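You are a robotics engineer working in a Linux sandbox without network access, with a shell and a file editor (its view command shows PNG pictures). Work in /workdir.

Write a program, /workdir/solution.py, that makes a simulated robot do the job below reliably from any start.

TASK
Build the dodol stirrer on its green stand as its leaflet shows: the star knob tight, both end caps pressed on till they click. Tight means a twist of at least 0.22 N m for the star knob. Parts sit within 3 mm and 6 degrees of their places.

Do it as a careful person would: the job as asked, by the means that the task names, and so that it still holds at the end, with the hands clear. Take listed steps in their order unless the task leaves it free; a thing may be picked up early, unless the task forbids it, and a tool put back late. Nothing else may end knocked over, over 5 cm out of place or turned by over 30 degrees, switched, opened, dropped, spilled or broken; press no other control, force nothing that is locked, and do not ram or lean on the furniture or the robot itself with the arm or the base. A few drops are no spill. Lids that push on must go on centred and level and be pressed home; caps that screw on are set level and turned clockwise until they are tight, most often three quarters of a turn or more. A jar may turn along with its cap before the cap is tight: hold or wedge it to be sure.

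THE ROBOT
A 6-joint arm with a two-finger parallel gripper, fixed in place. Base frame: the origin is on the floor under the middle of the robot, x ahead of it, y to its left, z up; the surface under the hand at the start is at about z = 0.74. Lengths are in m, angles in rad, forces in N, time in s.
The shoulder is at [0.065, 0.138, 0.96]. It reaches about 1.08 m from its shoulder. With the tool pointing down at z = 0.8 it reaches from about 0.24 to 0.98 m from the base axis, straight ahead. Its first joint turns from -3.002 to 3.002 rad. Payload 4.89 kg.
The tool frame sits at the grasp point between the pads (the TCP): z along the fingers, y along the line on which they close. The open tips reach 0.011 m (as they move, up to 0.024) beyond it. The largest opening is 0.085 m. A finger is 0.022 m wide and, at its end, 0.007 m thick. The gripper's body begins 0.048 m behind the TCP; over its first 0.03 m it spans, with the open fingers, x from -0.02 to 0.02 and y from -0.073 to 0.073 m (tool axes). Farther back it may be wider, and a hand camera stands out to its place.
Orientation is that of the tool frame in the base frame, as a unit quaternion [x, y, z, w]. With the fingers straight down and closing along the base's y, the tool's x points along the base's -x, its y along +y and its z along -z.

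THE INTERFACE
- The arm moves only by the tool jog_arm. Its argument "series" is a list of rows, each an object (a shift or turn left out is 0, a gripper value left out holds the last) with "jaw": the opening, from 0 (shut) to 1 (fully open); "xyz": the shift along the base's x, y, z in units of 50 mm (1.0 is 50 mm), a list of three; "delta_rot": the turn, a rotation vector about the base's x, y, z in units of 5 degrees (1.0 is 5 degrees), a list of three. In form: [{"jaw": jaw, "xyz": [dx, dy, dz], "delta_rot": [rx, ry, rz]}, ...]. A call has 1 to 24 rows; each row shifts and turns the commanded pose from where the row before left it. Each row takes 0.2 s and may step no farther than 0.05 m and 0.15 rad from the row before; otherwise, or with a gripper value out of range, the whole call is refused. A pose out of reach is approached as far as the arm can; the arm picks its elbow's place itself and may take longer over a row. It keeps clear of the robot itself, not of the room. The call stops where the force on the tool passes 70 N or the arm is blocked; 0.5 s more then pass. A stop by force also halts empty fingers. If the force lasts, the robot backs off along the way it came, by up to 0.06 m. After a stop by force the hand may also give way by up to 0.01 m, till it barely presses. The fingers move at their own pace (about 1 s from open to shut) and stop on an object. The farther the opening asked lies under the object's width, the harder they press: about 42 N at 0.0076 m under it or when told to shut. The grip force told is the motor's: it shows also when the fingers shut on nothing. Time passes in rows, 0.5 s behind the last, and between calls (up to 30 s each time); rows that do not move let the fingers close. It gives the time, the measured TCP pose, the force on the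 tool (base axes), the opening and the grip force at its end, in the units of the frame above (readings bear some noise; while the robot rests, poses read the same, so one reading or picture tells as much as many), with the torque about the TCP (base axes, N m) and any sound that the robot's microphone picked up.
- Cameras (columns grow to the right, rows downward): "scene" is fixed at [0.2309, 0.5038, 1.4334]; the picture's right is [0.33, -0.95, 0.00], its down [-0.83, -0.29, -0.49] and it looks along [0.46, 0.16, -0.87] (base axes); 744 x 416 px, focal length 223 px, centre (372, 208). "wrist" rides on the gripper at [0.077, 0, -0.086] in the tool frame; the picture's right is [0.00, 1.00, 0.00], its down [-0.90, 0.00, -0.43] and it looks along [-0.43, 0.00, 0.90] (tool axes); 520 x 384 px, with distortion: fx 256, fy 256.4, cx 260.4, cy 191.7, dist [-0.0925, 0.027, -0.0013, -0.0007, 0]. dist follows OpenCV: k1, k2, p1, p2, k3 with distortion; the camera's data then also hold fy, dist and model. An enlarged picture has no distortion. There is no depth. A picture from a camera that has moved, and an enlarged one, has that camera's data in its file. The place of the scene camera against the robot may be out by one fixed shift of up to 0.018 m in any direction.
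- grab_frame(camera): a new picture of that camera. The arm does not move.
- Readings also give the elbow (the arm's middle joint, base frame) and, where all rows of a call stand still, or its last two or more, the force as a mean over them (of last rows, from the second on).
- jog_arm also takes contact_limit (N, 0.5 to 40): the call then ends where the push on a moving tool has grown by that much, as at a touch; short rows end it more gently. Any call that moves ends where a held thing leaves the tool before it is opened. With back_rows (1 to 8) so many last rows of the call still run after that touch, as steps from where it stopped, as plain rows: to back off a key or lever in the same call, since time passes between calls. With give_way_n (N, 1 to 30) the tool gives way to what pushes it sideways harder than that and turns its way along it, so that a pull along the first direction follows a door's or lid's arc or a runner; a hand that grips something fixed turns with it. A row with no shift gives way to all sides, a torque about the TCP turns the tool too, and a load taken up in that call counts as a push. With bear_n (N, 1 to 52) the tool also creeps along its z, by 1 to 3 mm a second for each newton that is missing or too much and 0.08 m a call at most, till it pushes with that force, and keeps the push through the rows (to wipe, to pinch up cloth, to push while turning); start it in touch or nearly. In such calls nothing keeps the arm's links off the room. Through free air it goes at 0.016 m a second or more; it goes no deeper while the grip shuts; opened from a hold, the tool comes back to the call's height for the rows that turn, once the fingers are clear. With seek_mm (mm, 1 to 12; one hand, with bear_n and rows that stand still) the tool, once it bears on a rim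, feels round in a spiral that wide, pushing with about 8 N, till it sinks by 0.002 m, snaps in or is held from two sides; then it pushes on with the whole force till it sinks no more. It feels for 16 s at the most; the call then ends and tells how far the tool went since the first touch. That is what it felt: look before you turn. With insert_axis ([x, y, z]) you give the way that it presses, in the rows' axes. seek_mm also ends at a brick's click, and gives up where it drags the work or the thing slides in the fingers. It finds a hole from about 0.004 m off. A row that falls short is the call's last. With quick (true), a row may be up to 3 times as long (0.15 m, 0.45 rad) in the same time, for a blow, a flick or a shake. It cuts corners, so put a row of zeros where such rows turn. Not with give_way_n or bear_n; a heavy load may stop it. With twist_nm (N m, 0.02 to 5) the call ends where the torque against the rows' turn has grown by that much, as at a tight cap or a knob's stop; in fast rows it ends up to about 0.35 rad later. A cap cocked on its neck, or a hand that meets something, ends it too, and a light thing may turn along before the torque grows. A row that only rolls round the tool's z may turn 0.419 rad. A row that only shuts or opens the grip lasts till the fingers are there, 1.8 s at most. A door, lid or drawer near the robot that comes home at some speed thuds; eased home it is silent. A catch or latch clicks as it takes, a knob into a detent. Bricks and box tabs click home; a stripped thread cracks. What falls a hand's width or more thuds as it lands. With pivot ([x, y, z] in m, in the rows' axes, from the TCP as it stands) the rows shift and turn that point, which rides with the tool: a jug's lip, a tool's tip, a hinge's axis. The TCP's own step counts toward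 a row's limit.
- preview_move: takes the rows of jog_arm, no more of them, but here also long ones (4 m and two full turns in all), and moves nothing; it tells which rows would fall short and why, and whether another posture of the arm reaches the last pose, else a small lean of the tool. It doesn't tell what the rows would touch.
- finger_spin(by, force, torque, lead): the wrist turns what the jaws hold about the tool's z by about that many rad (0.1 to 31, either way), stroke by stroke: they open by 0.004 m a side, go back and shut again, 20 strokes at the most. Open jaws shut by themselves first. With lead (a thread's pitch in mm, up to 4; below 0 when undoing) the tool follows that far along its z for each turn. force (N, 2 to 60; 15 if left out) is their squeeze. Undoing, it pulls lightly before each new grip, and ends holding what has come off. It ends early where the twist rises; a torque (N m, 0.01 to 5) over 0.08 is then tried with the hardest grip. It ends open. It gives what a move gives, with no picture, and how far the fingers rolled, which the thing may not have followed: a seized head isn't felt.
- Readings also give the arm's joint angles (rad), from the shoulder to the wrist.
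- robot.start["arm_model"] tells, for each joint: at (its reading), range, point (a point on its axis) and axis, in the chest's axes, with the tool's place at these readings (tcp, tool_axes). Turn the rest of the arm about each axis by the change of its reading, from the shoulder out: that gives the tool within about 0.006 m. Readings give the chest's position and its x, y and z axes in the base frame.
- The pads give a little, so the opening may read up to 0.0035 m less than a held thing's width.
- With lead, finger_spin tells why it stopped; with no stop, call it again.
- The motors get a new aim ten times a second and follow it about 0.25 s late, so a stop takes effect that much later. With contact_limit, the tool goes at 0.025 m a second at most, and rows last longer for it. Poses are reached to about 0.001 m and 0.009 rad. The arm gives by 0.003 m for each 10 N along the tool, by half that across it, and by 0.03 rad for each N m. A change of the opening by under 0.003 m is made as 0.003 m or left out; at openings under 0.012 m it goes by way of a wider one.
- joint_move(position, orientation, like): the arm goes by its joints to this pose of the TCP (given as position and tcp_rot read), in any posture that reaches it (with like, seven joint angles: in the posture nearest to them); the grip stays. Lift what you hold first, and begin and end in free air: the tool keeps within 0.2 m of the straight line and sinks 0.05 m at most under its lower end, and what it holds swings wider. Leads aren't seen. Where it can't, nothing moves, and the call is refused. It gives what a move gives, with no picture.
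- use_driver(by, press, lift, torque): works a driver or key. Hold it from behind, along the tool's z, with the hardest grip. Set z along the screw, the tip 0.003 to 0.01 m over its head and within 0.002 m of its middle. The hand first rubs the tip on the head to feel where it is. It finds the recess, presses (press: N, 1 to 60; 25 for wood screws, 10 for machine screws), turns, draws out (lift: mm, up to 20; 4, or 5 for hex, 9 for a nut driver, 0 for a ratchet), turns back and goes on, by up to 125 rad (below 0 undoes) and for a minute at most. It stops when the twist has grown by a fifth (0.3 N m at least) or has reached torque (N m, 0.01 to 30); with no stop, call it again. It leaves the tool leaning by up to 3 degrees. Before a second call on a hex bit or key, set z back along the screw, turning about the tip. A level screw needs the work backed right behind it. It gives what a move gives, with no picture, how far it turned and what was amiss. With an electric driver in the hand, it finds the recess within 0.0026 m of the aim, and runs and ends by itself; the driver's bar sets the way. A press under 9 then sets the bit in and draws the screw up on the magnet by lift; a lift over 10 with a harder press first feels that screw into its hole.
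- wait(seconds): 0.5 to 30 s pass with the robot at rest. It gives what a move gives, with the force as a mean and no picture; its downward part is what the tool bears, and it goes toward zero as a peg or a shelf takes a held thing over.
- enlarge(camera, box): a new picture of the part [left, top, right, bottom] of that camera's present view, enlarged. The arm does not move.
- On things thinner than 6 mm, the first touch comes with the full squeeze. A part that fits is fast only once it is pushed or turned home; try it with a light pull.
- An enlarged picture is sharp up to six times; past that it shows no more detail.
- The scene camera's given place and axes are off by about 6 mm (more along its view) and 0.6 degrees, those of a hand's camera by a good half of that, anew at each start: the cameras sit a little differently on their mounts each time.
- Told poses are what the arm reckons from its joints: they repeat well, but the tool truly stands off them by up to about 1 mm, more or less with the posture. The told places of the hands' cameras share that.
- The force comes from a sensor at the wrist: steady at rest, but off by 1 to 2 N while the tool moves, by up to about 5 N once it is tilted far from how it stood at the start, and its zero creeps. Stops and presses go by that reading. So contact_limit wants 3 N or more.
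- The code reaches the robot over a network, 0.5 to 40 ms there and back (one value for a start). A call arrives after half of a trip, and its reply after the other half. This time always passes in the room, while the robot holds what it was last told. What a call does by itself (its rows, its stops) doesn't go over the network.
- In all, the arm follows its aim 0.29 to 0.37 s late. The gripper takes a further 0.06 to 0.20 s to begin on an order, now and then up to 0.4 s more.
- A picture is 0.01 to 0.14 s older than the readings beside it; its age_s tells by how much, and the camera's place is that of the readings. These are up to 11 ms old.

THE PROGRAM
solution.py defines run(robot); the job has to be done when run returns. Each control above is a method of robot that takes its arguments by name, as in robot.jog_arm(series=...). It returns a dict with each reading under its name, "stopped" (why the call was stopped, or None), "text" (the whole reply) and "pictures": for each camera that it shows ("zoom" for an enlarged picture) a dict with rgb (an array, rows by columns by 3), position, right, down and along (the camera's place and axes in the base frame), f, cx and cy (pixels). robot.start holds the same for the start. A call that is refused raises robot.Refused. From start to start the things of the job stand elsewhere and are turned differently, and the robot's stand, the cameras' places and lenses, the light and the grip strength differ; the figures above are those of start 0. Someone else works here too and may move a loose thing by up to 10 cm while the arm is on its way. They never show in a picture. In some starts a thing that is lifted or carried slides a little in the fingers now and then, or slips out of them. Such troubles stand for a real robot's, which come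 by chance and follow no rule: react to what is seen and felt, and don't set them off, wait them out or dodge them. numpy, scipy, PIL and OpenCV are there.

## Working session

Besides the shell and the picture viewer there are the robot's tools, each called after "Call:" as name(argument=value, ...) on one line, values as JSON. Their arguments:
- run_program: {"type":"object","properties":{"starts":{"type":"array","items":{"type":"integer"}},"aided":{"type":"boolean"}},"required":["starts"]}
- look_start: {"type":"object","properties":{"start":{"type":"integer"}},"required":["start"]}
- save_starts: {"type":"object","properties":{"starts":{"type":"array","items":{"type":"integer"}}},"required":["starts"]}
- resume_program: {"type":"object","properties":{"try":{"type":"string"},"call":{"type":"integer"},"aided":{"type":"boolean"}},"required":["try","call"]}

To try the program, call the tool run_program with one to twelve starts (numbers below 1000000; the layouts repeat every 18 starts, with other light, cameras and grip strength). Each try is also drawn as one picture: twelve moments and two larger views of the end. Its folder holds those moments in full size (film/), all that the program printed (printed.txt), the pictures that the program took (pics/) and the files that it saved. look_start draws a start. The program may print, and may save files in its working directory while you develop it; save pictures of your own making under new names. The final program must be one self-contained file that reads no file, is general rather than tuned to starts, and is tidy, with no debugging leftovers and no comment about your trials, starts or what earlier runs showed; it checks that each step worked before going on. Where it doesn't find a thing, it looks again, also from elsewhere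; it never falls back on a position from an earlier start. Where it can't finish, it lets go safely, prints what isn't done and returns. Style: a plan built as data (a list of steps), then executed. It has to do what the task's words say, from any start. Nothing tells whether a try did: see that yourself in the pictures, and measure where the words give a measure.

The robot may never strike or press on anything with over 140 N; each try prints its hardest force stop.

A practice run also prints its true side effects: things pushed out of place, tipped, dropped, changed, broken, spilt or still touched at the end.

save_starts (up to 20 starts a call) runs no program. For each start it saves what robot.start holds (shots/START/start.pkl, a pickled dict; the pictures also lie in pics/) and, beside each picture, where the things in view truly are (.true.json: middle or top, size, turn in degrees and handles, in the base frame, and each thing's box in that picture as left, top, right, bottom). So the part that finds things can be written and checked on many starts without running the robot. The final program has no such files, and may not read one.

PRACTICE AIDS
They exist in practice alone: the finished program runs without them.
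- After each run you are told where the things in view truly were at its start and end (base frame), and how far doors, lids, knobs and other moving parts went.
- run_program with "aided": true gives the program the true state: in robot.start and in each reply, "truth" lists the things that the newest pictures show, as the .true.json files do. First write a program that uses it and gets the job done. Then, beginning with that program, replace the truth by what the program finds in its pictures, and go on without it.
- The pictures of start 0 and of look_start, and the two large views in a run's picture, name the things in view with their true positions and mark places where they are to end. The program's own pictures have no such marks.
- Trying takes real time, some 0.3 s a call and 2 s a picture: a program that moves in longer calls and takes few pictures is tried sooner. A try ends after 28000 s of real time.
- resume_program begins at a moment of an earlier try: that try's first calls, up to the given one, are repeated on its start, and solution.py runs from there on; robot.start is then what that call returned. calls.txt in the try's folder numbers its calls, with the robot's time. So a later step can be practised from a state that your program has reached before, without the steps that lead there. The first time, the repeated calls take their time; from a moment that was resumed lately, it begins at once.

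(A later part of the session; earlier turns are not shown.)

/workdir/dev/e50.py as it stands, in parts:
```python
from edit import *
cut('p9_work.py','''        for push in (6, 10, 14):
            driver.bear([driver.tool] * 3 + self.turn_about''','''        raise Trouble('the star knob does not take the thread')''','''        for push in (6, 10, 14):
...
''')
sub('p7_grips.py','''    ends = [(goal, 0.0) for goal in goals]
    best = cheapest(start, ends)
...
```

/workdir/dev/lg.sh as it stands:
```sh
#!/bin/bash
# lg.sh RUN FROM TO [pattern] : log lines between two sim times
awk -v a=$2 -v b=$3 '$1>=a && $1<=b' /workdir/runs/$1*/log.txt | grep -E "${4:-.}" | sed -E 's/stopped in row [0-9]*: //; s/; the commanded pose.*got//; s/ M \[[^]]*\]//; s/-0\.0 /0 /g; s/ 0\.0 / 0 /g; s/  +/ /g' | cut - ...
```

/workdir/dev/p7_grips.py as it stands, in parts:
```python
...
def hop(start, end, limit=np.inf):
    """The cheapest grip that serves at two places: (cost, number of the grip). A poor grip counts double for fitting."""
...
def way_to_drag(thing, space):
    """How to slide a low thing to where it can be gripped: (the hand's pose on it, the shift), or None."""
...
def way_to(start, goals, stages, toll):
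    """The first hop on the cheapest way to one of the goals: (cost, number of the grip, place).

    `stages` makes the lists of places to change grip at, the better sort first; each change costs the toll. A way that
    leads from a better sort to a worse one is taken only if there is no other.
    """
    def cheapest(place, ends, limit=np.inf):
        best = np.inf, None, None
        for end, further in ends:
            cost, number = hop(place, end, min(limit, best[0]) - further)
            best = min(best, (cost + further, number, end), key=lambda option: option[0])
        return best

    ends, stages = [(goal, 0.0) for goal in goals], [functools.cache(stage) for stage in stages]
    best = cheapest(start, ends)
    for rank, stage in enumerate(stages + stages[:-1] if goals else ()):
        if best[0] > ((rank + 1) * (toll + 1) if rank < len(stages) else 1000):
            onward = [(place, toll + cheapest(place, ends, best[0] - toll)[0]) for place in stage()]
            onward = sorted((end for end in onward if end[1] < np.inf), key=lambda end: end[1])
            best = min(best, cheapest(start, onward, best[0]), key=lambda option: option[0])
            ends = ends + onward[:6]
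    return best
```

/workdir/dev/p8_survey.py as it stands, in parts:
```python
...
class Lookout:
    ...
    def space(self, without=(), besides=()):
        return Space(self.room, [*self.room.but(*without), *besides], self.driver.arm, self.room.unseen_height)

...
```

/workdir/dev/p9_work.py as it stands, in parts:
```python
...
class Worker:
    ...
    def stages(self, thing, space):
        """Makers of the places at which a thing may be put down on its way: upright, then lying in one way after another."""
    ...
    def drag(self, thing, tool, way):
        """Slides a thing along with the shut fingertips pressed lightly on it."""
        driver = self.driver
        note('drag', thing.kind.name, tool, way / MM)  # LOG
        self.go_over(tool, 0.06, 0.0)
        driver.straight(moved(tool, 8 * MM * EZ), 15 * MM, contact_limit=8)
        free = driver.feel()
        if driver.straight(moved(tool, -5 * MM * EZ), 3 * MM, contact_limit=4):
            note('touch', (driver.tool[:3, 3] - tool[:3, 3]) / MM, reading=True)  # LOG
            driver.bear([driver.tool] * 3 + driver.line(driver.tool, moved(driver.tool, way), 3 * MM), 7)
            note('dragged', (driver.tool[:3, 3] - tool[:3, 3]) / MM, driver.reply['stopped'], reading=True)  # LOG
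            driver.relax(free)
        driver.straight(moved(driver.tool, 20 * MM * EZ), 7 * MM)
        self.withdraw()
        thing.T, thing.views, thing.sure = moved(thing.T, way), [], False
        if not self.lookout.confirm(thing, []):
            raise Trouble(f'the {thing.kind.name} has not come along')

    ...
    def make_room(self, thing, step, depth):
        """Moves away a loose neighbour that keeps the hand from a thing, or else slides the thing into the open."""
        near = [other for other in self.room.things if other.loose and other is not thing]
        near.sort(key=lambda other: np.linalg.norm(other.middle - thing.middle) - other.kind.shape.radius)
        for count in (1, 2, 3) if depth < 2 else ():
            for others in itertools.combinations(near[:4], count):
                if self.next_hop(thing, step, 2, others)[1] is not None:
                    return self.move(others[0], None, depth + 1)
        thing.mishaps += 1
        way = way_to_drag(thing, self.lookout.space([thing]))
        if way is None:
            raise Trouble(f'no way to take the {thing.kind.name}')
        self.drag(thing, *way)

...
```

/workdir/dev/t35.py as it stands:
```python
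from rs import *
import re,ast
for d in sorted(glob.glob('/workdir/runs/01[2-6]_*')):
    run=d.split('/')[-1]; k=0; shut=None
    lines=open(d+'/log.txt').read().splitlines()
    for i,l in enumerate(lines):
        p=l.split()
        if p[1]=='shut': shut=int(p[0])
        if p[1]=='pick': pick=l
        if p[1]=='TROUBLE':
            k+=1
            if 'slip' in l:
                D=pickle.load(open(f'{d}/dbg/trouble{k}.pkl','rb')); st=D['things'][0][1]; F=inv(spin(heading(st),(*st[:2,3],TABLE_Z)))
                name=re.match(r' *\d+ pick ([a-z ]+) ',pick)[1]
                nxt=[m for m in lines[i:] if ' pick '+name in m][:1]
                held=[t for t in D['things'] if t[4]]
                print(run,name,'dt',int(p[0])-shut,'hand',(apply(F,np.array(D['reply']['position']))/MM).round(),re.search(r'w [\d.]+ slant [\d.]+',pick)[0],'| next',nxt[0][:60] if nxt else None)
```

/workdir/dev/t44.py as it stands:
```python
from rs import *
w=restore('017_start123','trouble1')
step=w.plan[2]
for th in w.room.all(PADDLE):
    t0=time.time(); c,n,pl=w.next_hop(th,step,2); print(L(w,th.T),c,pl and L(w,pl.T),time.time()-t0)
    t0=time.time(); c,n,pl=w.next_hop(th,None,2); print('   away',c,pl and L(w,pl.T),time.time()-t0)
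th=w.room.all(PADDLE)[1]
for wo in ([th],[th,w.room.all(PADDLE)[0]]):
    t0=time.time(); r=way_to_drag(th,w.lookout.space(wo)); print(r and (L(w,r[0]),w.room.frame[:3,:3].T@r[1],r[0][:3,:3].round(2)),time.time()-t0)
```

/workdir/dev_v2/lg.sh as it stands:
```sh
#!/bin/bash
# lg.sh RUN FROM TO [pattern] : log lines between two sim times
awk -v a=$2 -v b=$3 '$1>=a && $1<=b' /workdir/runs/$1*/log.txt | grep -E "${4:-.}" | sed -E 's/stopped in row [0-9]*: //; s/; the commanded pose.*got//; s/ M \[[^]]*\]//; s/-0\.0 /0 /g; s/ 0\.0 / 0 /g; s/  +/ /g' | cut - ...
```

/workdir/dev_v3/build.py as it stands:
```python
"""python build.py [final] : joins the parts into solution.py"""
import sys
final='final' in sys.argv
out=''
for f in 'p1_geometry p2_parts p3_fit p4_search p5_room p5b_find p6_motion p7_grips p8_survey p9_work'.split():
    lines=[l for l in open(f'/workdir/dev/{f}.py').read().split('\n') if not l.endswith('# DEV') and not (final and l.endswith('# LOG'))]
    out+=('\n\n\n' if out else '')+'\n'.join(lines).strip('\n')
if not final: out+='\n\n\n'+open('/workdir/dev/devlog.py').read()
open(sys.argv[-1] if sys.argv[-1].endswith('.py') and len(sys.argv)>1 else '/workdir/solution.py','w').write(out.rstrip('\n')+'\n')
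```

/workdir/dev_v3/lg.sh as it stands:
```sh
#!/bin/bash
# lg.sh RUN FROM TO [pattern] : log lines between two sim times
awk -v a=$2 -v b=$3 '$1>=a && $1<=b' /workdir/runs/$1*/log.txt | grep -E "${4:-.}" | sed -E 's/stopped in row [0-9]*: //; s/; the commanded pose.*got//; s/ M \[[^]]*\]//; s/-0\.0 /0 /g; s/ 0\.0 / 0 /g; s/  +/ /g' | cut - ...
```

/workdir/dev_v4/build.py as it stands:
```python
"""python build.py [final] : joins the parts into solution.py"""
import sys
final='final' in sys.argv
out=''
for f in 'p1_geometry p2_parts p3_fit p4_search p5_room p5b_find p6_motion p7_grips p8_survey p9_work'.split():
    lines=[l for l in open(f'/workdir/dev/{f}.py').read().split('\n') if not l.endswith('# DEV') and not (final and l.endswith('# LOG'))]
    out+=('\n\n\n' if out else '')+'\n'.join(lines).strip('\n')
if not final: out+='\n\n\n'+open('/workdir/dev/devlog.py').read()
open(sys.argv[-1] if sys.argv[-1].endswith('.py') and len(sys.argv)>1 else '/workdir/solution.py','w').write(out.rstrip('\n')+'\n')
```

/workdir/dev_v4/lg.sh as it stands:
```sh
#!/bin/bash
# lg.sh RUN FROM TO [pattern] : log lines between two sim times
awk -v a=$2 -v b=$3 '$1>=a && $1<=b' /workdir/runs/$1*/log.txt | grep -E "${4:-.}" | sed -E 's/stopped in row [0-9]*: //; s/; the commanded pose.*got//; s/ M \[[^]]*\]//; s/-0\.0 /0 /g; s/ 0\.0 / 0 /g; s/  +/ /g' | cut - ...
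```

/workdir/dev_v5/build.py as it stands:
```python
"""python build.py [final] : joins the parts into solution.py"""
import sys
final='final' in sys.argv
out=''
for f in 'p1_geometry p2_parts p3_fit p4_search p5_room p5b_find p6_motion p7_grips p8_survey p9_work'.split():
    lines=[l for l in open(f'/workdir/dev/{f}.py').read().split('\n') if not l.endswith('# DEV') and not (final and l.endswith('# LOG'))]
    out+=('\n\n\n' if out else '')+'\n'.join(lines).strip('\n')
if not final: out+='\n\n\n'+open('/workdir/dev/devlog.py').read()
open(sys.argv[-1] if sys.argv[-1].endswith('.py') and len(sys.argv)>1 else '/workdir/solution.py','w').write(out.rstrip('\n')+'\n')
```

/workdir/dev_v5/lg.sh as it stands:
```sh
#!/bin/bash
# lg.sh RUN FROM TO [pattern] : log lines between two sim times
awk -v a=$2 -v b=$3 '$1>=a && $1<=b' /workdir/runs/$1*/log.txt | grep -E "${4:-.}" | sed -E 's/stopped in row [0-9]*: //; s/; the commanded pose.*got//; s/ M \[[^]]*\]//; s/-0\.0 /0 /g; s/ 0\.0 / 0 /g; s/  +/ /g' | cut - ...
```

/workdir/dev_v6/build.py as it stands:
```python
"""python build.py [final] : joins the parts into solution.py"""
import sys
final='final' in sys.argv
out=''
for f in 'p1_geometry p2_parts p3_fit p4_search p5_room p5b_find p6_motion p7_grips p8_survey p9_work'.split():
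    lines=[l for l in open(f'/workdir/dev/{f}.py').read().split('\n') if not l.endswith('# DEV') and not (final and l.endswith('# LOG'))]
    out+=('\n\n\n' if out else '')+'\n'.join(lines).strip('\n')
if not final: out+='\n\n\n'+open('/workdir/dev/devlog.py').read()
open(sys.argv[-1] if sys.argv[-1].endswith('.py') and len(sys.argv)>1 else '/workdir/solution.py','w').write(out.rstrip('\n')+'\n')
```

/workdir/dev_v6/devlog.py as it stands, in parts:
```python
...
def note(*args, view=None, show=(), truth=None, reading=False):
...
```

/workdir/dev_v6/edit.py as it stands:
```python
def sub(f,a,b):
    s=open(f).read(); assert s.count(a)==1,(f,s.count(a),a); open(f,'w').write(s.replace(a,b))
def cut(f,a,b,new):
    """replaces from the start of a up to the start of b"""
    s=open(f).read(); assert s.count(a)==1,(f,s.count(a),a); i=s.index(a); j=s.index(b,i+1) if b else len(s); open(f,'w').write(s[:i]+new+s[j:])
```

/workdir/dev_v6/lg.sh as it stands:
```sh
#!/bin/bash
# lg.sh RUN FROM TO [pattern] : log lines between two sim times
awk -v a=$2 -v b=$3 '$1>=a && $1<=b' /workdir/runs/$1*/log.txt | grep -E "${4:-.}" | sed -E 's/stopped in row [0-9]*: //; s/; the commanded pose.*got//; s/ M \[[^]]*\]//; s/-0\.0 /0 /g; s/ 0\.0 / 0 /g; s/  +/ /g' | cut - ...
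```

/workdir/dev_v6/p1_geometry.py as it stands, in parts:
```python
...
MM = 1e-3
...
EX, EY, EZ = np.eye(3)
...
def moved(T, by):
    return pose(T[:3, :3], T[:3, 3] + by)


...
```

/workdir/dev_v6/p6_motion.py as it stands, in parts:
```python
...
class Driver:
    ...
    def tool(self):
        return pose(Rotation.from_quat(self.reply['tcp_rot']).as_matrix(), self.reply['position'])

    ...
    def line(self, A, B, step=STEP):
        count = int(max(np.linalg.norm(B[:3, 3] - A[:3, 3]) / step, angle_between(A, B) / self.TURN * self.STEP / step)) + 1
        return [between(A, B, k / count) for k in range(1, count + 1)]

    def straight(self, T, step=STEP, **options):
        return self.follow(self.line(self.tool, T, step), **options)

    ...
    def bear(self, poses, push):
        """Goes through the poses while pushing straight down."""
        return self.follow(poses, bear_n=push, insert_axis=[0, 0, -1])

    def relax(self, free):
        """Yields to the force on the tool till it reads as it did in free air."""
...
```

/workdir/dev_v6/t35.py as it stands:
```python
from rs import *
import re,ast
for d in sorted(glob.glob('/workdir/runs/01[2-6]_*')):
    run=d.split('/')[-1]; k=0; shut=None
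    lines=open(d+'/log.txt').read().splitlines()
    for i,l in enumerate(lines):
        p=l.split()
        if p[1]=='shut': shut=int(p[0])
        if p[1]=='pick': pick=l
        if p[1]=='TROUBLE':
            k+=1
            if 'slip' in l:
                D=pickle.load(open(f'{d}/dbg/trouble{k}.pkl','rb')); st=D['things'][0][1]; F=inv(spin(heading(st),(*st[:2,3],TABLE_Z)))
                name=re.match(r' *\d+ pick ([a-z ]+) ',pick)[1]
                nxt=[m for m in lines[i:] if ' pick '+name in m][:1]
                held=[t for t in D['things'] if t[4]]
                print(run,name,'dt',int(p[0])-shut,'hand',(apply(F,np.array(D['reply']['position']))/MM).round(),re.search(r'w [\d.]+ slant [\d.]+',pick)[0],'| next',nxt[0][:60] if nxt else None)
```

View /workdir/tmp/s.png

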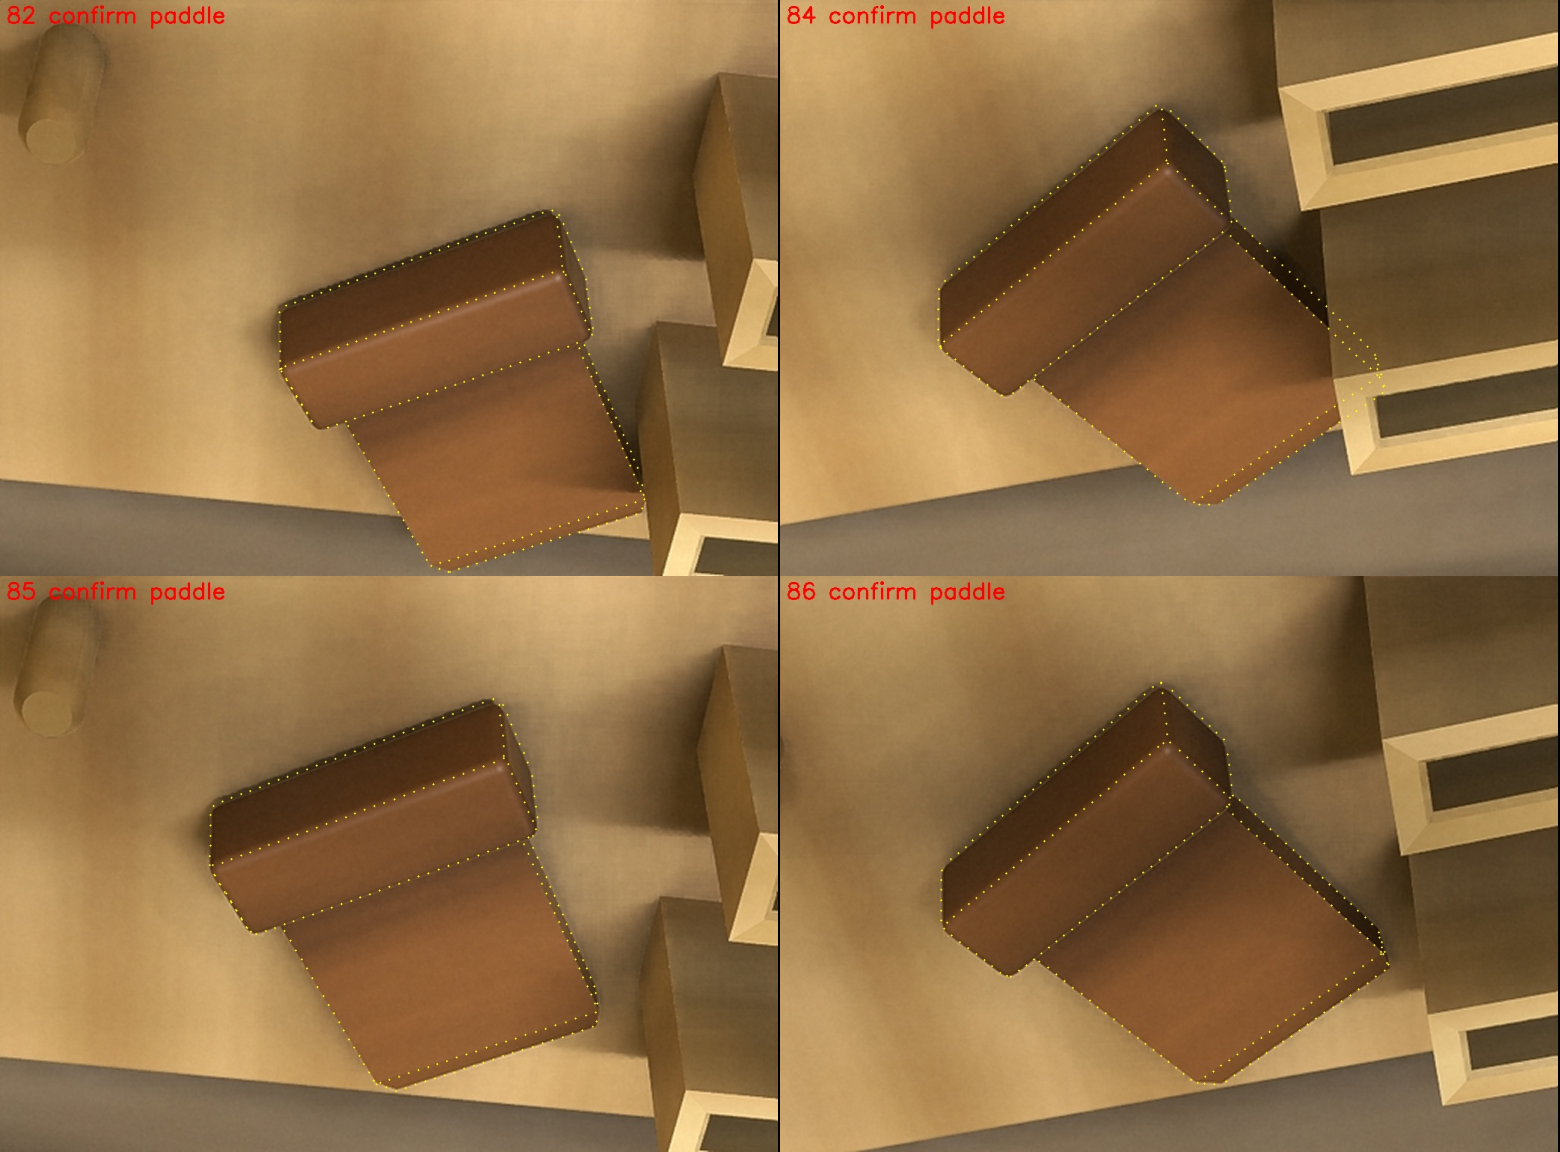

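```bash
cd /workdir/dev; cat > e51.py <<'E'
from edit import *
cut('p9_work.py','''        if driver.straight(moved(tool, -5 * MM * EZ), 3 * MM, contact_limit=4):''','''        driver.straight(moved(driver.tool, 20 * MM * EZ), 7 * MM)''','''        driver.straight(moved(tool, -2 * MM * EZ), 3 * MM, contact_limit=4)
        driver.bear([driver.tool] * 6, 7)
        note('touch', (driver.tool[:3, 3] - tool[:3, 3]) / MM, reading=True)  # LOG
        if driver.tool[2, 3] > tool[2, 3] - 8 * MM:
            driver.bear(driver.line(driver.tool, moved(driver.tool, way), 3 * MM), 7)
            note('dragged', (driver.tool[:3, 3] - tool[:3, 3]) / MM, driver.reply['stopped'], reading=True)  # LOG
        driver.relax(free)
''')
sub('p9_work.py','''        thing.mishaps += 1
        way = way_to_drag(thing, self.lookout.space([thing]))
        if way is None:
''','''        way = way_to_drag(thing, self.lookout.space([thing]))
        if way is None:
            thing.mishaps += 1
''')
sub('p7_grips.py','''    for rank, stage in enumerate(stages + stages[:-1] if goals else ()):
''','''    for rank, stage in enumerate(stages + stages[:-1] if goals and hop(start, start)[1] is not None else ()):
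''')
E
python e51.py; python t44.py; ./lg.sh 018_start116 170 260; ./lg.sh 018_start141 551 700 "pick|TROUBLE|observe|verify|lower"
```

```text
<266.5 139.1 10.0 h0.6 t0.0> 15.804497145713244 <-241.5 -273.5 2.4 h45.0 t83.6> 2.35886549949646
   away 3.4096641205917693 <-241.5 -273.5 2.4 h45.0 t83.6> 0.2411339282989502
<299.9 269.6 11.0 h-148.6 t84.7> inf None 0.17149782180786133
   away inf None 0.21163606643676758
<243.0 -285.8 2.4 h28.7 t83.6> 10.391812609681292 <229.5 -243.5 20.5 h135.0 t84.9> 1.3606503009796143
   away 0.912310603111621 <-241.5 -273.5 2.4 h45.0 t83.6> 0.13387203216552734
('<322.6 228.3 46.4 h-165.0 t140.0>', array([ 0.01413949, -0.01414478,  0.        ]), array([[-0.87,  0.38,  0.32],
       [ 0.5 ,  0.66,  0.56],
       [-0.  ,  0.64, -0.77]])) 2.016392230987549
('<322.6 228.3 46.4 h-165.0 t140.0>', array([ 0.01413949, -0.01414478,  0.        ]), array([[-0.87,  0.38,  0.32],
       [ 0.5 ,  0.66,  0.56],
       [-0.  ,  0.64, -0.77]])) 1.7034096717834473
 171 work 6 None [-1.3 0.17 4.0] F [-7.9 0.2 1.1] w 10.0
 179 work 8 None [-1.8 -0.22 0.014] F [-1.4 -0.1 3.7] w 10.0
 187 verify pan 0.81 (0.3 -0.3 0.6 | 0 0.5 -0.5) #36
 187 parent pan 0.72 (0.7 -0.3 0 | 0 0 -0.0) #37
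 187 pick paddle shaft 0.69 w 12.0 slant 0 to <0.7 -0.3 15.0 h0.0 t0.0> True
 192 observe paddle shaft 0.72 0.75 0.65 #38
 192 now <416.2 44.9 8.0 h90.0 t0.0> level 
 193 observe paddle shaft 0.72 0.75 0.72 #39
 193 now <415.8 45.0 8.0 h90.1 t0.0> level 
 197 down False [-0.12 0.039 0.31]
 198 shut 12.0 40.4 F [0.5 -1.2 -0.3] w 12.0
 200 hold paddle shaft 0.059 (0.6 -0.5 0 | 0.2 0.1 -0.1) or 0.13 (0.3 -0.1 -0.3 | 0.2 -18.4 -0.6) 8.4 #40
 200 TROUBLE paddle shaft Trouble('the paddle shaft does not sit right in the fingers') 
 230 confirm paddle shaft 0.83 0.14 #41
 230 square [0.6 0.33 0.29] #42
 230 now <-309.7 -203.0 0 h120.7 t0.0> level 
 230 stock 43 missing [] mount [-0.049 -0.076 -0.085] [2.8 2.2 -5.6] walls 574.5 350.5
 230 pick paddle shaft 0.52 w 12.0 slant 0 to <0.7 -0.3 15.0 h0.0 t0.0> True
 232 observe paddle shaft 0.78 0.81 1.5 #44
 232 now <-309.7 -203.5 0 h120.7 t0.0> level 
 233 observe paddle shaft 0.76 0.79 1.1 #45
 233 now <-309.7 -204.0 0 h120.8 t0.0> level 
 238 down False [-0.57 -0.089 -0.79]
 239 shut 12.0 40.5 F [0.1 -0.1 -0.6] w 12.0
 241 hold paddle shaft 0.73 (-0.1 1.1 0 | 0.1 -0.2 0.4) or 0.73 (0.1 1.1 -0.2 | 0.2 -0.3 0.5) 12.0 #46
 246 hold paddle shaft 0.69 (0.1 0.1 0 | 0 -0.1 0.0) or 0.69 (0.2 0.1 -0.2 | 0 -0.2 0.1) 12.0 #47
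 246 parent pan 0.83 (-1.0 0.2 0 | 0 0.0 -0.6) #48
 248 hold paddle shaft 0.7 (0 0 0 | 0 0.1 0.0) or 0.7 (0.1 0 -0.2 | 0 0 0.0) 12.0 #49
 248 parent pan 0.83 (0.1 0.1 0 | 0 0.0 -0.2) #50
 253 lower False [0.21 0.54 0.19] F [-0.5 -2.2 2.8] w 12.0
 260 verify paddle shaft 0.65 (-0.5 0.3 0.5 | 0 0 0.2) #51
 260 parent paddle shaft 0.63 (-0.5 0.4 0 | 0 0 0.0) #52
 260 parent paddle shaft 0.65 (0 -0.1 0 | 0 0 -0.0) #53
 260 pick paddle 0.99 w 16.0 slant 0 to <47.3 0.4 17.0 h0.2 t0.0> True
 551 pick paddle 17.2 w 50.0 slant 45.0 to <-286.5 -228.5 2.4 h-135.1 t83.6> False
 555 observe paddle 0.78 0.78 0.95 #91
 557 observe paddle 0.79 0.78 0.81 #92
 576 lower False [-0.43 0.62 0.32] F [2.3 1.2 3.5] w 50.0
 582 observe paddle 0.86 0.85 0.62 #96
 582 pick paddle 12.2 w 16.0 slant 90.0 to <229.5 -243.4 20.5 h134.9 t84.9> False
 589 observe paddle 0.9 0.88 0.76 #97
 590 observe paddle 0.91 0.89 0.57 #98
 606 lower False [0.48 -0.6 -0.37] F [1.3 0.3 3.0] w 16.0
 614 observe paddle 0.82 0.81 0.67 #102
 614 pick paddle 3.3 w 16.0 slant 15.0 to <-23.4 -41.7 17.0 h-119.9 t0.0> True
 621 observe paddle 0.88 0.88 1.5 #103
 623 observe paddle 0.87 0.87 1.1 #104
 644 lower False [-0.037 -0.67 -0.24] F [-0.1 -0.1 2.2] w 16.0
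 650 verify paddle 0.88 (0.2 0.6 0.4 | -0.1 -0.5 0.1) #110
 650 pick gear arm 1.1 w 44.0 slant 0 to <0 0 105.0 h0.0 t0.0> True
 654 observe gear arm 0.82 0.83 0.58 #112
 656 observe gear arm 0.81 0.82 0.53 #113
 677 lower False [-0.33 0.37 0.25] F [-2.9 1.6 0.1] w 43.9
 684 verify gear arm 0.83 (0.1 -0.1 0.1 | -0.1 -0.2 0.0) #119
 684 pick star knob 0.24 w 39.0 slant 0 to <142.0 0 118.6 h0.0 t0.0> True
 687 observe star knob 0.9 0.83 0.86 #121
 689 observe star knob 0.92 0.82 0.44 #122
```

```bash
cd /workdir/dev; python build.py; sed -i 's/01\[2-6\]_\*/0[12]*_start*/; s/^    run=d.split/    if not __import__("os").path.exists(d+"\/log.txt") or int(d.split("\/")[-1][:3])<int(sys.argv[1]): continue\n    run=d.split/' t35.py; python t35.py 12 | cut -d'|' -f1
```

```text
012_start56 large gear dt 5 hand [238. -84. 237.] w 26.9 slant 7.5 
012_start56 small gear dt 2 hand [297. -13. 113.] w 24.0 slant 0.0 
013_start18 star knob dt 4 hand [ -76. -209.   79.] w 39.0 slant 7.5 
013_start18 paddle shaft dt 3 hand [263. 106. 296.] w 12.0 slant 7.5 
013_start30 paddle dt 14 hand [-246. -131.   39.] w 16.0 slant 90.0 
013_start32 brass bush dt 4 hand [ 373. -296.  310.] w 31.6 slant 0.0 
013_start34 yellow end cap dt 2 hand [104.  38. 102.] w 18.0 slant 15.0 
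013_start34 small gear dt 5 hand [200. -12. 228.] w 24.0 slant 22.5 
014_start18 pan dt 115 hand [16.  6. 95.] w 10.0 slant 0.0 
014_start26 pan dt 2 hand [ -0.   1. 123.] w 10.0 slant 0.0 
014_start30 pan dt 2 hand [ -0.  -0. 124.] w 10.0 slant 0.0 
015_start18 paddle dt 2 hand [ 23. -30.  99.] w 50.0 slant 60.0 
015_start26 paddle dt 2 hand [-336. -273.   86.] w 50.0 slant 60.0 
015_start26 brass bush dt 2 hand [ 192. -202.   98.] w 31.6 slant 0.0 
015_start30 paddle dt 7 hand [-249. -125.  171.] w 16.0 slant 90.0 
015_start30 small gear dt 3 hand [ 378. -244.  146.] w 24.0 slant 0.0 
015_start30 small gear dt 8 hand [-172. -315.  324.] w 24.0 slant 67.5 
015_start32 paddle dt 6 hand [343.  19. 130.] w 50.0 slant 60.0 
016_start45 brass bush dt 2 hand [520. -47.  96.] w 31.6 slant 22.5 
016_start46 paddle shaft dt 11 hand [-260. -176.  140.] w 12.0 slant 60.0 
016_start46 paddle dt 4 hand [101.  55. 175.] w 16.0 slant 0.0 
016_start47 pan dt 2 hand [-301.  -60.   93.] w 10.0 slant 7.5 
017_start109 star knob dt 16 hand [116. -15. 164.] w 39.0 slant 0.0 
017_start124 paddle dt 6 hand [-213. -153.  140.] w 16.0 slant 90.0 
017_start124 paddle dt 3 hand [-222. -119.  252.] w 50.0 slant 60.0 
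017_start124 paddle dt 3 hand [-249. -145.  253.] w 50.0 slant 60.0 
018_start111 small gear dt 5 hand [230. -10. 218.] w 24.0 slant 15.0 
018_start111 crank dt 1 hand [ 284. -101.   76.] w 26.9 slant 0.0 
018_start116 paddle dt 5 hand [-180. -128.  167.] w 50.0 slant 60.0 
018_start116 small gear dt 4 hand [213. -28. 214.] w 24.0 slant 0.0 
018_start125 blue end cap dt 4 hand [ 220. -202.   62.] w 18.0 slant 52.5 
018_start127 crank dt 2 hand [203. -56. 130.] w 20.6 slant 0.0 
```

Call:
run_program(starts=[177,180,185,187,190,194])

```text
start 177: the program ran to its end; ended at 943 s after 557 calls; force stops 0; side effects: none; picture: runs/019_start177/film.png
truly, at the start (base frame, m): stirrer pan middle [0.18, 0.755, 0.776], turned -93.0 degrees; paddle shaft middle [0.91, 0.441, 0.821], turned -106.0 degrees; stirrer paddle middle [0.505, 0.304, 0.746], turned 164.0 degrees; stirrer paddle middle [0.533, 0.631, 0.756], turned -147.0 degrees; stirrer paddle middle [0.922, 0.595, 0.754], turned -14.0 degrees; gear arm middle [0.3, 0.467, 0.786], turned 110.0 degrees; brass bush middle [0.713, 0.268, 0.751], turned -130.0 degrees; large gear middle [0.647, 0.187, 0.751], turned -164.0 degrees; small gear middle [0.501, 0.424, 0.769], turned -99.0 degrees; crank middle [0.703, 0.416, 0.772], turned -66.0 degrees; star knob middle [0.584, 0.395, 0.753], turned 101.0 degrees; yellow end cap middle [0.707, 0.642, 0.748], turned 114.0 degrees; blue end cap middle [0.448, 0.53, 0.748], turned -84.0 degrees
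truly, at the end (base frame, m): stirrer pan middle [0.527, 0.646, 0.786], turned -46.0 degrees; paddle shaft middle [0.538, 0.636, 0.828], turned -45.0 degrees; stirrer paddle middle [0.561, 0.612, 0.789], turned -45.0 degrees; stirrer paddle middle [0.54, 0.693, 0.789], turned -105.0 degrees; stirrer paddle middle [0.481, 0.634, 0.789], turned -165.0 degrees; gear arm middle [0.583, 0.59, 0.891], turned -45.0 degrees; large gear middle [0.527, 0.647, 0.881], turned 135.0 degrees; small gear middle [0.57, 0.603, 0.899], turned 151.0 degrees; crank middle [0.557, 0.58, 0.938], turned -119.0 degrees; star knob middle [0.627, 0.547, 0.872], turned 91.0 degrees; yellow end cap middle [0.528, 0.647, 0.9], turned -169.0 degrees; blue end cap middle [0.57, 0.603, 0.936], turned -95.0 degrees; stirrer leaflet middle [0.681, 0.823, 0.873], turned -45.0 degrees
The stirrer is built.
sim 942 s, real 1265 s, cpu 73 s, 300 MB, troubles 0

start 180: the program ran to its end; ended at 894 s after 530 calls; force stops 0; side effects: none; picture: runs/019_start180/film.png
truly, at the start (base frame, m): stirrer pan middle [0.135, 0.727, 0.776], turned 58.0 degrees; paddle shaft middle [0.76, 0.54, 0.813], turned -129.0 degrees; stirrer paddle middle [0.446, 0.652, 0.756], turned 52.0 degrees; stirrer paddle middle [0.391, 0.59, 0.756], turned 56.0 degrees; stirrer paddle middle [0.667, 0.166, 0.751], turned -84.0 degrees; gear arm middle [0.269, 0.336, 0.786], turned -128.0 degrees; brass bush middle [0.539, 0.434, 0.753], turned -137.0 degrees; large gear middle [0.434, 0.274, 0.756], turned 146.0 degrees; small gear middle [0.566, 0.56, 0.779], turned 169.0 degrees; crank middle [0.64, 0.358, 0.772], turned -110.0 degrees; star knob middle [0.471, 0.515, 0.763], turned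 -138.0 degrees; yellow end cap middle [0.817, 0.269, 0.748], turned 113.0 degrees; blue end cap middle [0.498, 0.395, 0.748], turned 77.0 degrees
truly, at the end (base frame, m): stirrer pan middle [0.421, 0.612, 0.786], turned 135.0 degrees; paddle shaft middle [0.432, 0.602, 0.828], turned -45.0 degrees; stirrer paddle middle [0.434, 0.659, 0.789], turned -104.0 degrees; stirrer paddle middle [0.375, 0.6, 0.789], turned -165.0 degrees; gear arm middle [0.477, 0.556, 0.891], turned -45.0 degrees; large gear middle [0.421, 0.612, 0.881], turned 135.0 degrees; small gear middle [0.464, 0.569, 0.899], turned 149.0 degrees; crank middle [0.45, 0.547, 0.938], turned -121.0 degrees; star knob middle [0.521, 0.511, 0.872], turned -152.0 degrees; yellow end cap middle [0.421, 0.612, 0.9], turned -154.0 degrees; blue end cap middle [0.464, 0.569, 0.936], turned 168.0 degrees; stirrer leaflet middle [0.554, 0.788, 0.873], turned -46.0 degrees
The stirrer is built.
sim 893 s, real 1223 s, cpu 67 s, 312 MB, troubles 0

start 185: the program ran to its end; ended at 895 s after 551 calls; force stops 0; side effects: none; picture: runs/019_start185/film.png
truly, at the start (base frame, m): stirrer pan middle [0.537, 0.392, 0.776], turned 9.0 degrees; paddle shaft middle [0.748, -0.36, 0.821], turned 98.0 degrees; stirrer paddle middle [0.727, -0.13, 0.771], turned 0.0 degrees; stirrer paddle middle [0.472, -0.038, 0.746], turned -88.0 degrees; stirrer paddle middle [0.765, -0.033, 0.756], turned 156.0 degrees; gear arm middle [0.416, 0.064, 0.786], turned -93.0 degrees; brass bush middle [0.421, -0.132, 0.751], turned 148.0 degrees; large gear middle [0.476, -0.345, 0.758], turned -98.0 degrees; small gear middle [0.87, -0.18, 0.769], turned 134.0 degrees; crank middle [0.554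, -0.202, 0.772], turned 135.0 degrees; star knob middle [0.657, 0.032, 0.763], turned 10.0 degrees; yellow end cap middle [0.454, -0.23, 0.748], turned -133.0 degrees; blue end cap middle [0.436, -0.436, 0.748], turned 10.0 degrees; stirrer parts board middle [0.66, -0.26, 0.769], turned -90.0 degrees
truly, at the end (base frame, m): stirrer pan middle [0.68, 0.086, 0.786], turned -89.0 degrees; paddle shaft middle [0.681, 0.071, 0.828], turned -89.0 degrees; stirrer paddle middle [0.721, 0.11, 0.789], turned -149.0 degrees; stirrer paddle middle [0.638, 0.11, 0.789], turned 150.0 degrees; gear arm middle [0.681, 0.007, 0.891], turned -90.0 degrees; large gear middle [0.68, 0.086, 0.881], turned -85.0 degrees; small gear middle [0.681, 0.025, 0.899], turned 98.0 degrees; crank middle [0.655, 0.021, 0.938], turned -172.0 degrees; star knob middle [0.68, -0.057, 0.872], turned -3.0 degrees; yellow end cap middle [0.68, 0.086, 0.9], turned -133.0 degrees; blue end cap middle [0.681, 0.025, 0.936], turned 99.0 degrees; stirrer leaflet middle [0.914, 0.1, 0.873], turned -90.0 degrees
The stirrer is built.
sim 895 s, real 1243 s, cpu 66 s, 362 MB, troubles 1

start 187: the program ran to its end; ended at 1007 s after 647 calls; force stops 0; side effects: none; picture: runs/019_start187/film.png
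truly, at the start (base frame, m): stirrer pan middle [0.272, 0.766, 0.776], turned -38.0 degrees; paddle shaft middle [0.845, 0.446, 0.821], turned -39.0 degrees; stirrer paddle middle [0.665, 0.444, 0.754], turned 114.0 degrees; stirrer paddle middle [0.571, 0.703, 0.764], turned -44.0 degrees; stirrer paddle middle [0.845, 0.589, 0.75], turned 83.0 degrees; gear arm middle [0.315, 0.441, 0.786], turned -117.0 degrees; brass bush middle [0.491, 0.344, 0.751], turned 25.0 degrees; large gear middle [0.606, 0.376, 0.759], turned 31.0 degrees; small gear middle [0.655, 0.205, 0.773], turned -174.0 degrees; crank middle [0.777, 0.332, 0.772], turned 162.0 degrees; star knob middle [0.913, 0.308, 0.753], turned -135.0 degrees; yellow end cap middle [0.446, 0.503, 0.749], turned 128.0 degrees; blue end cap middle [0.579, 0.188, 0.748], turned 124.0 degrees
truly, at the end (base frame, m): stirrer pan middle [0.492, 0.611, 0.786], turned -46.0 degrees; paddle shaft middle [0.503, 0.601, 0.828], turned -44.0 degrees; stirrer paddle middle [0.504, 0.658, 0.789], turned -106.0 degrees; stirrer paddle middle [0.446, 0.598, 0.789], turned 16.0 degrees; gear arm middle [0.548, 0.555, 0.891], turned -45.0 degrees; large gear middle [0.492, 0.611, 0.881], turned 46.0 degrees; small gear middle [0.534, 0.568, 0.899], turned 150.0 degrees; crank middle [0.521, 0.546, 0.938], turned -120.0 degrees; star knob middle [0.592, 0.511, 0.872], turned -88.0 degrees; yellow end cap middle [0.492, 0.611, 0.9], turned -165.0 degrees; blue end cap middle [0.535, 0.568, 0.936], turned 177.0 degrees; stirrer leaflet middle [0.63, 0.807, 0.873], turned -44.0 degrees
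The stirrer is built.
sim 1007 s, real 1389 s, cpu 79 s, 462 MB, troubles 2

start 190: the program ran to its end; ended at 580 s after 417 calls; force stops 0; side effects: none; picture: runs/019_start190/film.png
truly, at the start (base frame, m): stirrer pan middle [0.171, 0.768, 0.776], turned -122.0 degrees; paddle shaft middle [0.79, 0.162, 0.814], turned 138.0 degrees; stirrer paddle middle [0.647, 0.209, 0.754], turned 86.0 degrees; stirrer paddle middle [0.575, 0.589, 0.756], turned 27.0 degrees; stirrer paddle middle [0.516, 0.434, 0.758], turned 145.0 degrees; gear arm middle [0.308, 0.36, 0.786], turned 26.0 degrees; brass bush middle [0.443, 0.354, 0.751], turned -148.0 degrees; large gear middle [0.54, 0.286, 0.759], turned 44.0 degrees; small gear middle [0.391, 0.283, 0.769], turned -178.0 degrees; crank middle [0.417, 0.174, 0.764], turned 50.0 degrees; star knob middle [0.563, 0.395, 0.753], turned -74.0 degrees; yellow end cap middle [0.438, 0.6, 0.758], turned -119.0 degrees; blue end cap middle [0.689, 0.277, 0.756], turned 88.0 degrees
truly, at the end (base frame, m): stirrer pan middle [0.457, 0.577, 0.786], turned -45.0 degrees; paddle shaft middle [0.79, 0.162, 0.814], turned 138.0 degrees; stirrer paddle middle [0.647, 0.209, 0.754], turned 86.0 degrees; stirrer paddle middle [0.701, 0.442, 0.782], turned 142.0 degrees; stirrer paddle middle [0.516, 0.434, 0.758], turned 145.0 degrees; gear arm middle [0.308, 0.36, 0.786], turned 26.0 degrees; brass bush middle [0.443, 0.354, 0.751], turned -148.0 degrees; large gear middle [0.539, 0.286, 0.759], turned 44.0 degrees; small gear middle [0.391, 0.283, 0.769], turned -178.0 degrees; crank middle [0.417, 0.174, 0.764], turned 50.0 degrees; star knob middle [0.563, 0.395, 0.753], turned -74.0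 degrees; yellow end cap middle [0.244, 0.505, 0.748], turned -107.0 degrees; blue end cap middle [0.689, 0.277, 0.756], turned 88.0 degrees
Stopped: no way to take the paddle shaft.
Not done: paddle shaft, paddle, paddle, paddle, gear arm, star knob, brass bush, large gear, small gear, crank, yellow end cap, blue end cap
sim 580 s, real 1290 s, cpu 676 s, 403 MB, troubles 8

start 194: the program ran to its end; ended at 1086 s after 734 calls; force stops 0; side effects: none; picture: runs/019_start194/film.png
truly, at the start (base frame, m): stirrer pan middle [0.182, 0.707, 0.776], turned -36.0 degrees; paddle shaft middle [0.856, 0.448, 0.821], turned -139.0 degrees; stirrer paddle middle [0.595, 0.631, 0.756], turned -58.0 degrees; stirrer paddle middle [0.658, 0.288, 0.754], turned -15.0 degrees; stirrer paddle middle [0.449, 0.597, 0.756], turned 90.0 degrees; gear arm middle [0.367, 0.417, 0.786], turned -57.0 degrees; brass bush middle [0.513, 0.157, 0.751], turned 160.0 degrees; large gear middle [0.601, 0.37, 0.759], turned -47.0 degrees; small gear middle [0.534, 0.071, 0.769], turned 7.0 degrees; crank middle [0.467, 0.241, 0.764], turned 121.0 degrees; star knob middle [0.507, 0.659, 0.763], turned -107.0 degrees; yellow end cap middle [0.516, 0.433, 0.748], turned -165.0 degrees; blue end cap middle [0.524, 0.532, 0.758], turned -76.0 degrees
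truly, at the end (base frame, m): stirrer pan middle [0.457, 0.647, 0.786], turned 135.0 degrees; paddle shaft middle [0.467, 0.636, 0.828], turned -45.0 degrees; stirrer paddle middle [0.411, 0.635, 0.789], turned -165.0 degrees; stirrer paddle middle [0.47, 0.693, 0.789], turned -105.0 degrees; gear arm middle [0.512, 0.591, 0.891], turned -45.0 degrees; large gear middle [0.457, 0.647, 0.881], turned -45.0 degrees; small gear middle [0.499, 0.604, 0.899], turned -30.0 degrees; crank middle [0.486, 0.581, 0.938], turned -120.0 degrees; star knob middle [0.556, 0.547, 0.872], turned -151.0 degrees; yellow end cap middle [0.457, 0.647, 0.9], turned 179.0 degrees; blue end cap middle [0.499, 0.603, 0.936], turned -154.0 degrees; stirrer leaflet middle [0.611, 0.823, 0.873], turned -45.0 degrees
The stirrer is built.
sim 1086 s, real 1505 s, cpu 79 s, 405 MB, troubles 3
```

```bash
cd /workdir/dev; grep -E "TROUBLE|drag|touch" ../runs/019_start*/log.txt | sed 's/..\/runs\/019_start//; s/\/log.txt//' | cut -c1-160; grep -c "leant" ../runs/019_start*/replies.txt; ./lg.sh 019_start185 600 900 | grep -v "observe\| now\|hold\|confirm"; ./lg.sh 019_start190 0 300 "shaft"; ./lg.sh 016_start46 0 400 "pick|now.*t[1-9]"
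```

```text
177: 367 drag paddle <323.1 229.1 45.5 h-164.9 t140.0> [-0.0 -20.0 0.0]
177: 382 touch [-0.031 0.29 -2.1] F [0.3 -1.3 7.1] M [0.08 0.14 0.11] w 0.0
177: 384 dragged [-0.23 -19.0 -2.2] None F [0.7 0.3 7.7] M [0.15 0.17 0.15] w 0.0
185: 724 TROUBLE small gear Trouble('the small gear is not where it was seen') 
187: 194 TROUBLE pan Trouble('a part slipped in the fingers') 
187: 236 TROUBLE pan Trouble('a part slipped in the fingers') 
190: 224 TROUBLE paddle shaft Trouble('no way to take the paddle shaft') 
190: 271 TROUBLE paddle shaft Trouble('no way to take the paddle shaft') 
190: 317 TROUBLE paddle shaft Trouble('no way to take the paddle shaft') 
190: 363 TROUBLE paddle shaft Trouble('no way to take the paddle shaft') 
190: 409 TROUBLE paddle shaft Trouble('no way to take the paddle shaft') 
190: 455 TROUBLE paddle shaft Trouble('no way to take the paddle shaft') 
190: 501 TROUBLE paddle shaft Trouble('no way to take the paddle shaft') 
190: 546 TROUBLE paddle shaft Trouble('no way to take the paddle shaft') 
194: 519 TROUBLE gear arm Trouble('a part slipped in the fingers') 
194: 567 TROUBLE gear arm Trouble('the arm touched something') 
194: 865 TROUBLE brass bush Trouble('the brass bush is not where it was seen') 
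../runs/019_start177/replies.txt:0
../runs/019_start180/replies.txt:0
../runs/019_start185/replies.txt:0
../runs/019_start187/replies.txt:0
../runs/019_start190/replies.txt:0
../runs/019_start194/replies.txt:8
 632 spin -2.4 None F [0.1 -0.1 -0.3] w 57.6
 660 spin -1.8 the twist at the wrist rose to the torque asked for F [0.1 0.1 -0.2] w 58.0
 664 verify star knob 0.85 (0.4 -0.4 0.9 | 0.2 0.1 -2.7) #120
 664 parent star knob 0.85 (0.9 -0.7 0 | 0 0.0 -0.3) #121
 664 pick brass bush 0.7 w 31.6 slant 0 to <0.4 1.3 105.5 h0.0 t0.0> True
 671 down False [-0.54 0.18 0.51]
 673 shut 32.0 24.5 F [0.4 0 0.3] w 32.0
 678 parent gear arm 0.68 (-0.7 0.1 0 | 0 0.0 -0.0) #126
 680 parent gear arm 0.7 (-0.1 0 0 | 0 0 -0.0) #128
 687 lower True [0.1 -0.24 0.24] F [0.4 0.1 0.0] w 32.0
 690 verify brass bush 0.93 (-0.1 -0.5 0.2 | 0.4 -0.1 0.1) #129
 690 parent brass bush 0.91 (-0.1 -0.6 0 | 0 0 0.0) #130
 690 parent paddle shaft 0.55 (0.1 0.1 0 | 0 0 0.1) #131
 690 pick large gear 1.2 w 26.9 slant 0 to <-0.6 0.2 130.0 h0.5 t0.0> True
 699 down False [0.84 -0.038 0.081]
 700 shut 26.9 25.0 F [-0.4 0.4 -0.5] w 26.9
 713 lower False [-0.18 0.31 -0.059] F [-0.7 0.1 3.2] w 26.9
 713 home 0.53
 719 verify large gear 0.78 (-0.2 0.1 0.3 | -0.1 0 0.3) #137
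 719 parent large gear 0.76 (-0.2 0.2 0 | 0 0 0.0) #138
 719 parent large gear 0.75 (0 0 0 | 0 0 -0.0) #139
 719 pick small gear 0.9 w 24.0 slant 0 to <60.6 1.1 130.0 h13.0 t0.0> True
 724 TROUBLE small gear Trouble('the small gear is not where it was seen') 
 745 found small gear 0.59 <328.9 243.2 0 h133.1 t0.0> level
 748 stock 144 missing [] mount [0.022 -0.16 0.2] [0.19 0.3 -2.4] walls 577.5 350.5
 748 pick small gear 1.1 w 24.0 slant 7.5 to <60.6 1.1 130.0 h13.0 t0.0> True
 759 down False [-0.48 -0.31 0.24]
 760 shut 24.0 24.4 F [0.0 0.3 0.2] w 24.0
 764 parent gear arm 0.56 (0.5 0.3 0 | 0 0 0.0) #149
 767 parent gear arm 0.56 (-0.2 -0.3 0 | 0 0 0.0) #151
 775 lower False [-0.27 -0.34 -0.3] F [-1.1 0.1 3.8] w 24.0
 775 home -2.0
 783 verify small gear 0.79 (-0.1 0 -0.5 | 0 0.1 2.0) #152
 783 parent small gear 0.76 (-0.3 0 0 | 0 0 -0.2) #153
 783 parent small gear 0.77 (-0.1 0 0 | 0 0 -0.0) #154
 783 pick crank 1.2 w 26.9 slant 0 to <60.5 1.0 174.0 h-75.2 t0.0> True
 790 down False [-0.28 0.18 0.11]
 792 shut 26.9 24.7 F [0.6 0.2 0.1] w 26.9
 803 lower False [0.038 0.62 -0.069] F [0.1 0.5 2.4] w 26.9
 803 home -0.19
 810 verify crank 0.66 (0.5 -0.7 0.6 | -0.1 0 -6.9) #160
 810 parent crank 0.6 (0.5 -0.7 0 | 0 0 0.1) #161
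 810 pick yellow end cap 0.82 w 18.0 slant 0 to <-0.8 0.4 152.0 h0.0 t0.0> True
 817 down False [-0.61 0.29 -0.27]
 818 shut 17.7 24.8 F [0.3 0.3 0.3] w 17.7
 824 parent large gear 0.8 (0.5 -0.4 0 | 0 0 3.9) #166
 827 parent large gear 0.73 (-0.5 0.2 0 | 0 0 -0.0) #168
 830 lower True [-0.32 -0.29 1.8] F [0.4 0.3 0.4] w 17.7
 833 verify yellow end cap 0.91 (0.2 0 0.1 | 0.2 -0.1 0.3) #169
 833 parent yellow end cap 0.9 (0.2 0 0 | 0 0 0.1) #170
 841 press 18 [-0.016 0.39 -1.1] [] F [-0.6 1.3 19.5] w 0.0
 843 SOUND snap
 843 press 27 [1.2 0.79 -2.1] [snap] F [-2.2 0.7 28.1] w 0.0
 849 pick blue end cap 1.4 w 18.0 slant 7.5 to <60.9 1.1 188.0 h0.0 t0.0> True
 858 down False [0.91 1.0 0.043]
 859 shut 17.7 25.0 F [0.6 0.3 0.3] w 17.7
 864 parent gear arm 0.54 (-0.6 -0.1 0 | 0 0 0.0) #175
 867 parent gear arm 0.61 (-0.3 -0.2 0 | 0 0 0.0) #177
 870 lower False [0.13 -0.11 1.7] F [-0.8 0.2 5.3] w 17.7
 876 verify blue end cap 0.94 (-0.1 -0.4 1.2 | 0 -0.1 0.0) #178
 876 parent blue end cap 0.92 (-0.1 0.3 0 | 0 0 0.0) #179
 883 press 18 [0.3 0.14 -1.1] [] F [-3.2 0.7 19.2] w 0.0
 885 SOUND snap
 885 press 27 [0.1 0.24 -2.0] [snap] F [-4.0 1.2 25.9] w 0.0
 895 inspect pan 0.77
 895 inspect paddle 0.77
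 895 inspect paddle 0.77
 895 inspect gear arm 0.67
 895 inspect star knob 0.71
 895 inspect large gear 0.66
 895 inspect small gear 0.67
 895 inspect crank 0.85
 895 inspect yellow end cap 0.7
 895 inspect blue end cap 0.91
 895 final view #180
 895 END
 25 found paddle shaft 0.4 <496.0 -60.4 8.9 h-57.1 t40.5>
 88 confirm paddle shaft 0.62 0.62 #15
 93 confirm paddle shaft 0.66 0.66 #17
 224 TROUBLE paddle shaft Trouble('no way to take the paddle shaft') 
 271 TROUBLE paddle shaft Trouble('no way to take the paddle shaft') 
 66 now <44.6 103.0 12.9 h-107.7 t83.8> ERR -1 0 0 y-0 t1
 68 now <148.7 -89.5 18.0 h9.7 t90.1> ERR -1 0 -0 y0 t0
 85 now <370.7 -145.3 10.4 h-49.0 t83.6> level ERR -1 0 -0 y-0 t1
 88 now <497.4 -60.4 6.4 h-176.7 t36.3> ERR -1 0 0 y-0 t0
 93 pick yellow end cap 0.28 w 18.0 slant 0 to <-99.0 -200.0 0 h45.0 t0.0> False
 121 pick paddle 4.6 w 50.0 slant 67.5 to <268.5 78.8 10.0 h6.0 t0.0> False
 127 now <44.7 103.0 12.8 h-107.8 t83.7> ERR -1 0 0 y-0 t1
 128 now <44.7 103.1 12.7 h-107.8 t83.9> ERR -1 0 0 y-0 t1
 151 pick pan 0.25 w 10.0 slant 0 to <0 0 10.0 h0.0 t0.0> True
 183 pick pan 0.24 w 10.0 slant 0 to <0 0 10.0 h0.0 t0.0> True
 217 pick paddle shaft 5.4 w 12.0 slant 60.0 to <-273.0 -164.0 0 h-45.0 t0.0> False
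 226 now <497.4 -60.3 6.4 h-176.8 t36.2> ERR -1 0 -0 y-0 t0
 227 now <497.4 -60.2 6.3 h-176.9 t36.2> ERR -1 0 -0 y-1 t0
 280 now <-293.3 -144.3 8.6 h-39.3 t51.8> level ERR -0 -0 0 y-0 t-0
 280 pick paddle shaft 2.7 w 12.0 slant 30.0 to <0.4 -0.3 15.0 h0.0 t0.0> True
 281 now <-293.5 -144.6 8.6 h-39.2 t51.8> level ERR -1 -1 0 y-0 t-0
 283 now <-293.4 -144.6 8.6 h-39.2 t51.8> level ERR -1 -1 0 y-0 t-0
 306 pick paddle 0.92 w 16.0 slant 0 to <47.8 -0.8 17.0 h-0.2 t0.0> True
 339 pick paddle 8.5 w 50.0 slant 82.5 to <-247.5 -153.5 2.4 h-45.0 t83.6> False
 344 now <370.8 -145.3 10.4 h-48.9 t83.6> level ERR -1 0 -0 y0 t1
 345 now <370.5 -145.4 10.4 h-48.8 t83.6> level ERR -1 0 -0 y0 t1
 368 now <-247.9 -152.8 2.4 h-45.3 t83.6> level ERR -1 -0 -0 y-0 t1
 368 pick paddle 7.6 w 50.0 slant 60.0 to <273.1 33.6 10.0 h6.2 t0.0> False
 371 now <-247.9 -152.7 2.4 h-45.3 t83.6> level ERR -1 -0 -0 y-0 t1
 372 now <-248.0 -152.7 2.4 h-45.3 t83.6> level ERR -1 -0 -0 y-0 t1
 396 pick paddle 0.9 w 16.0 slant 0 to <-23.9 41.7 17.0 h119.9 t0.0> True
```

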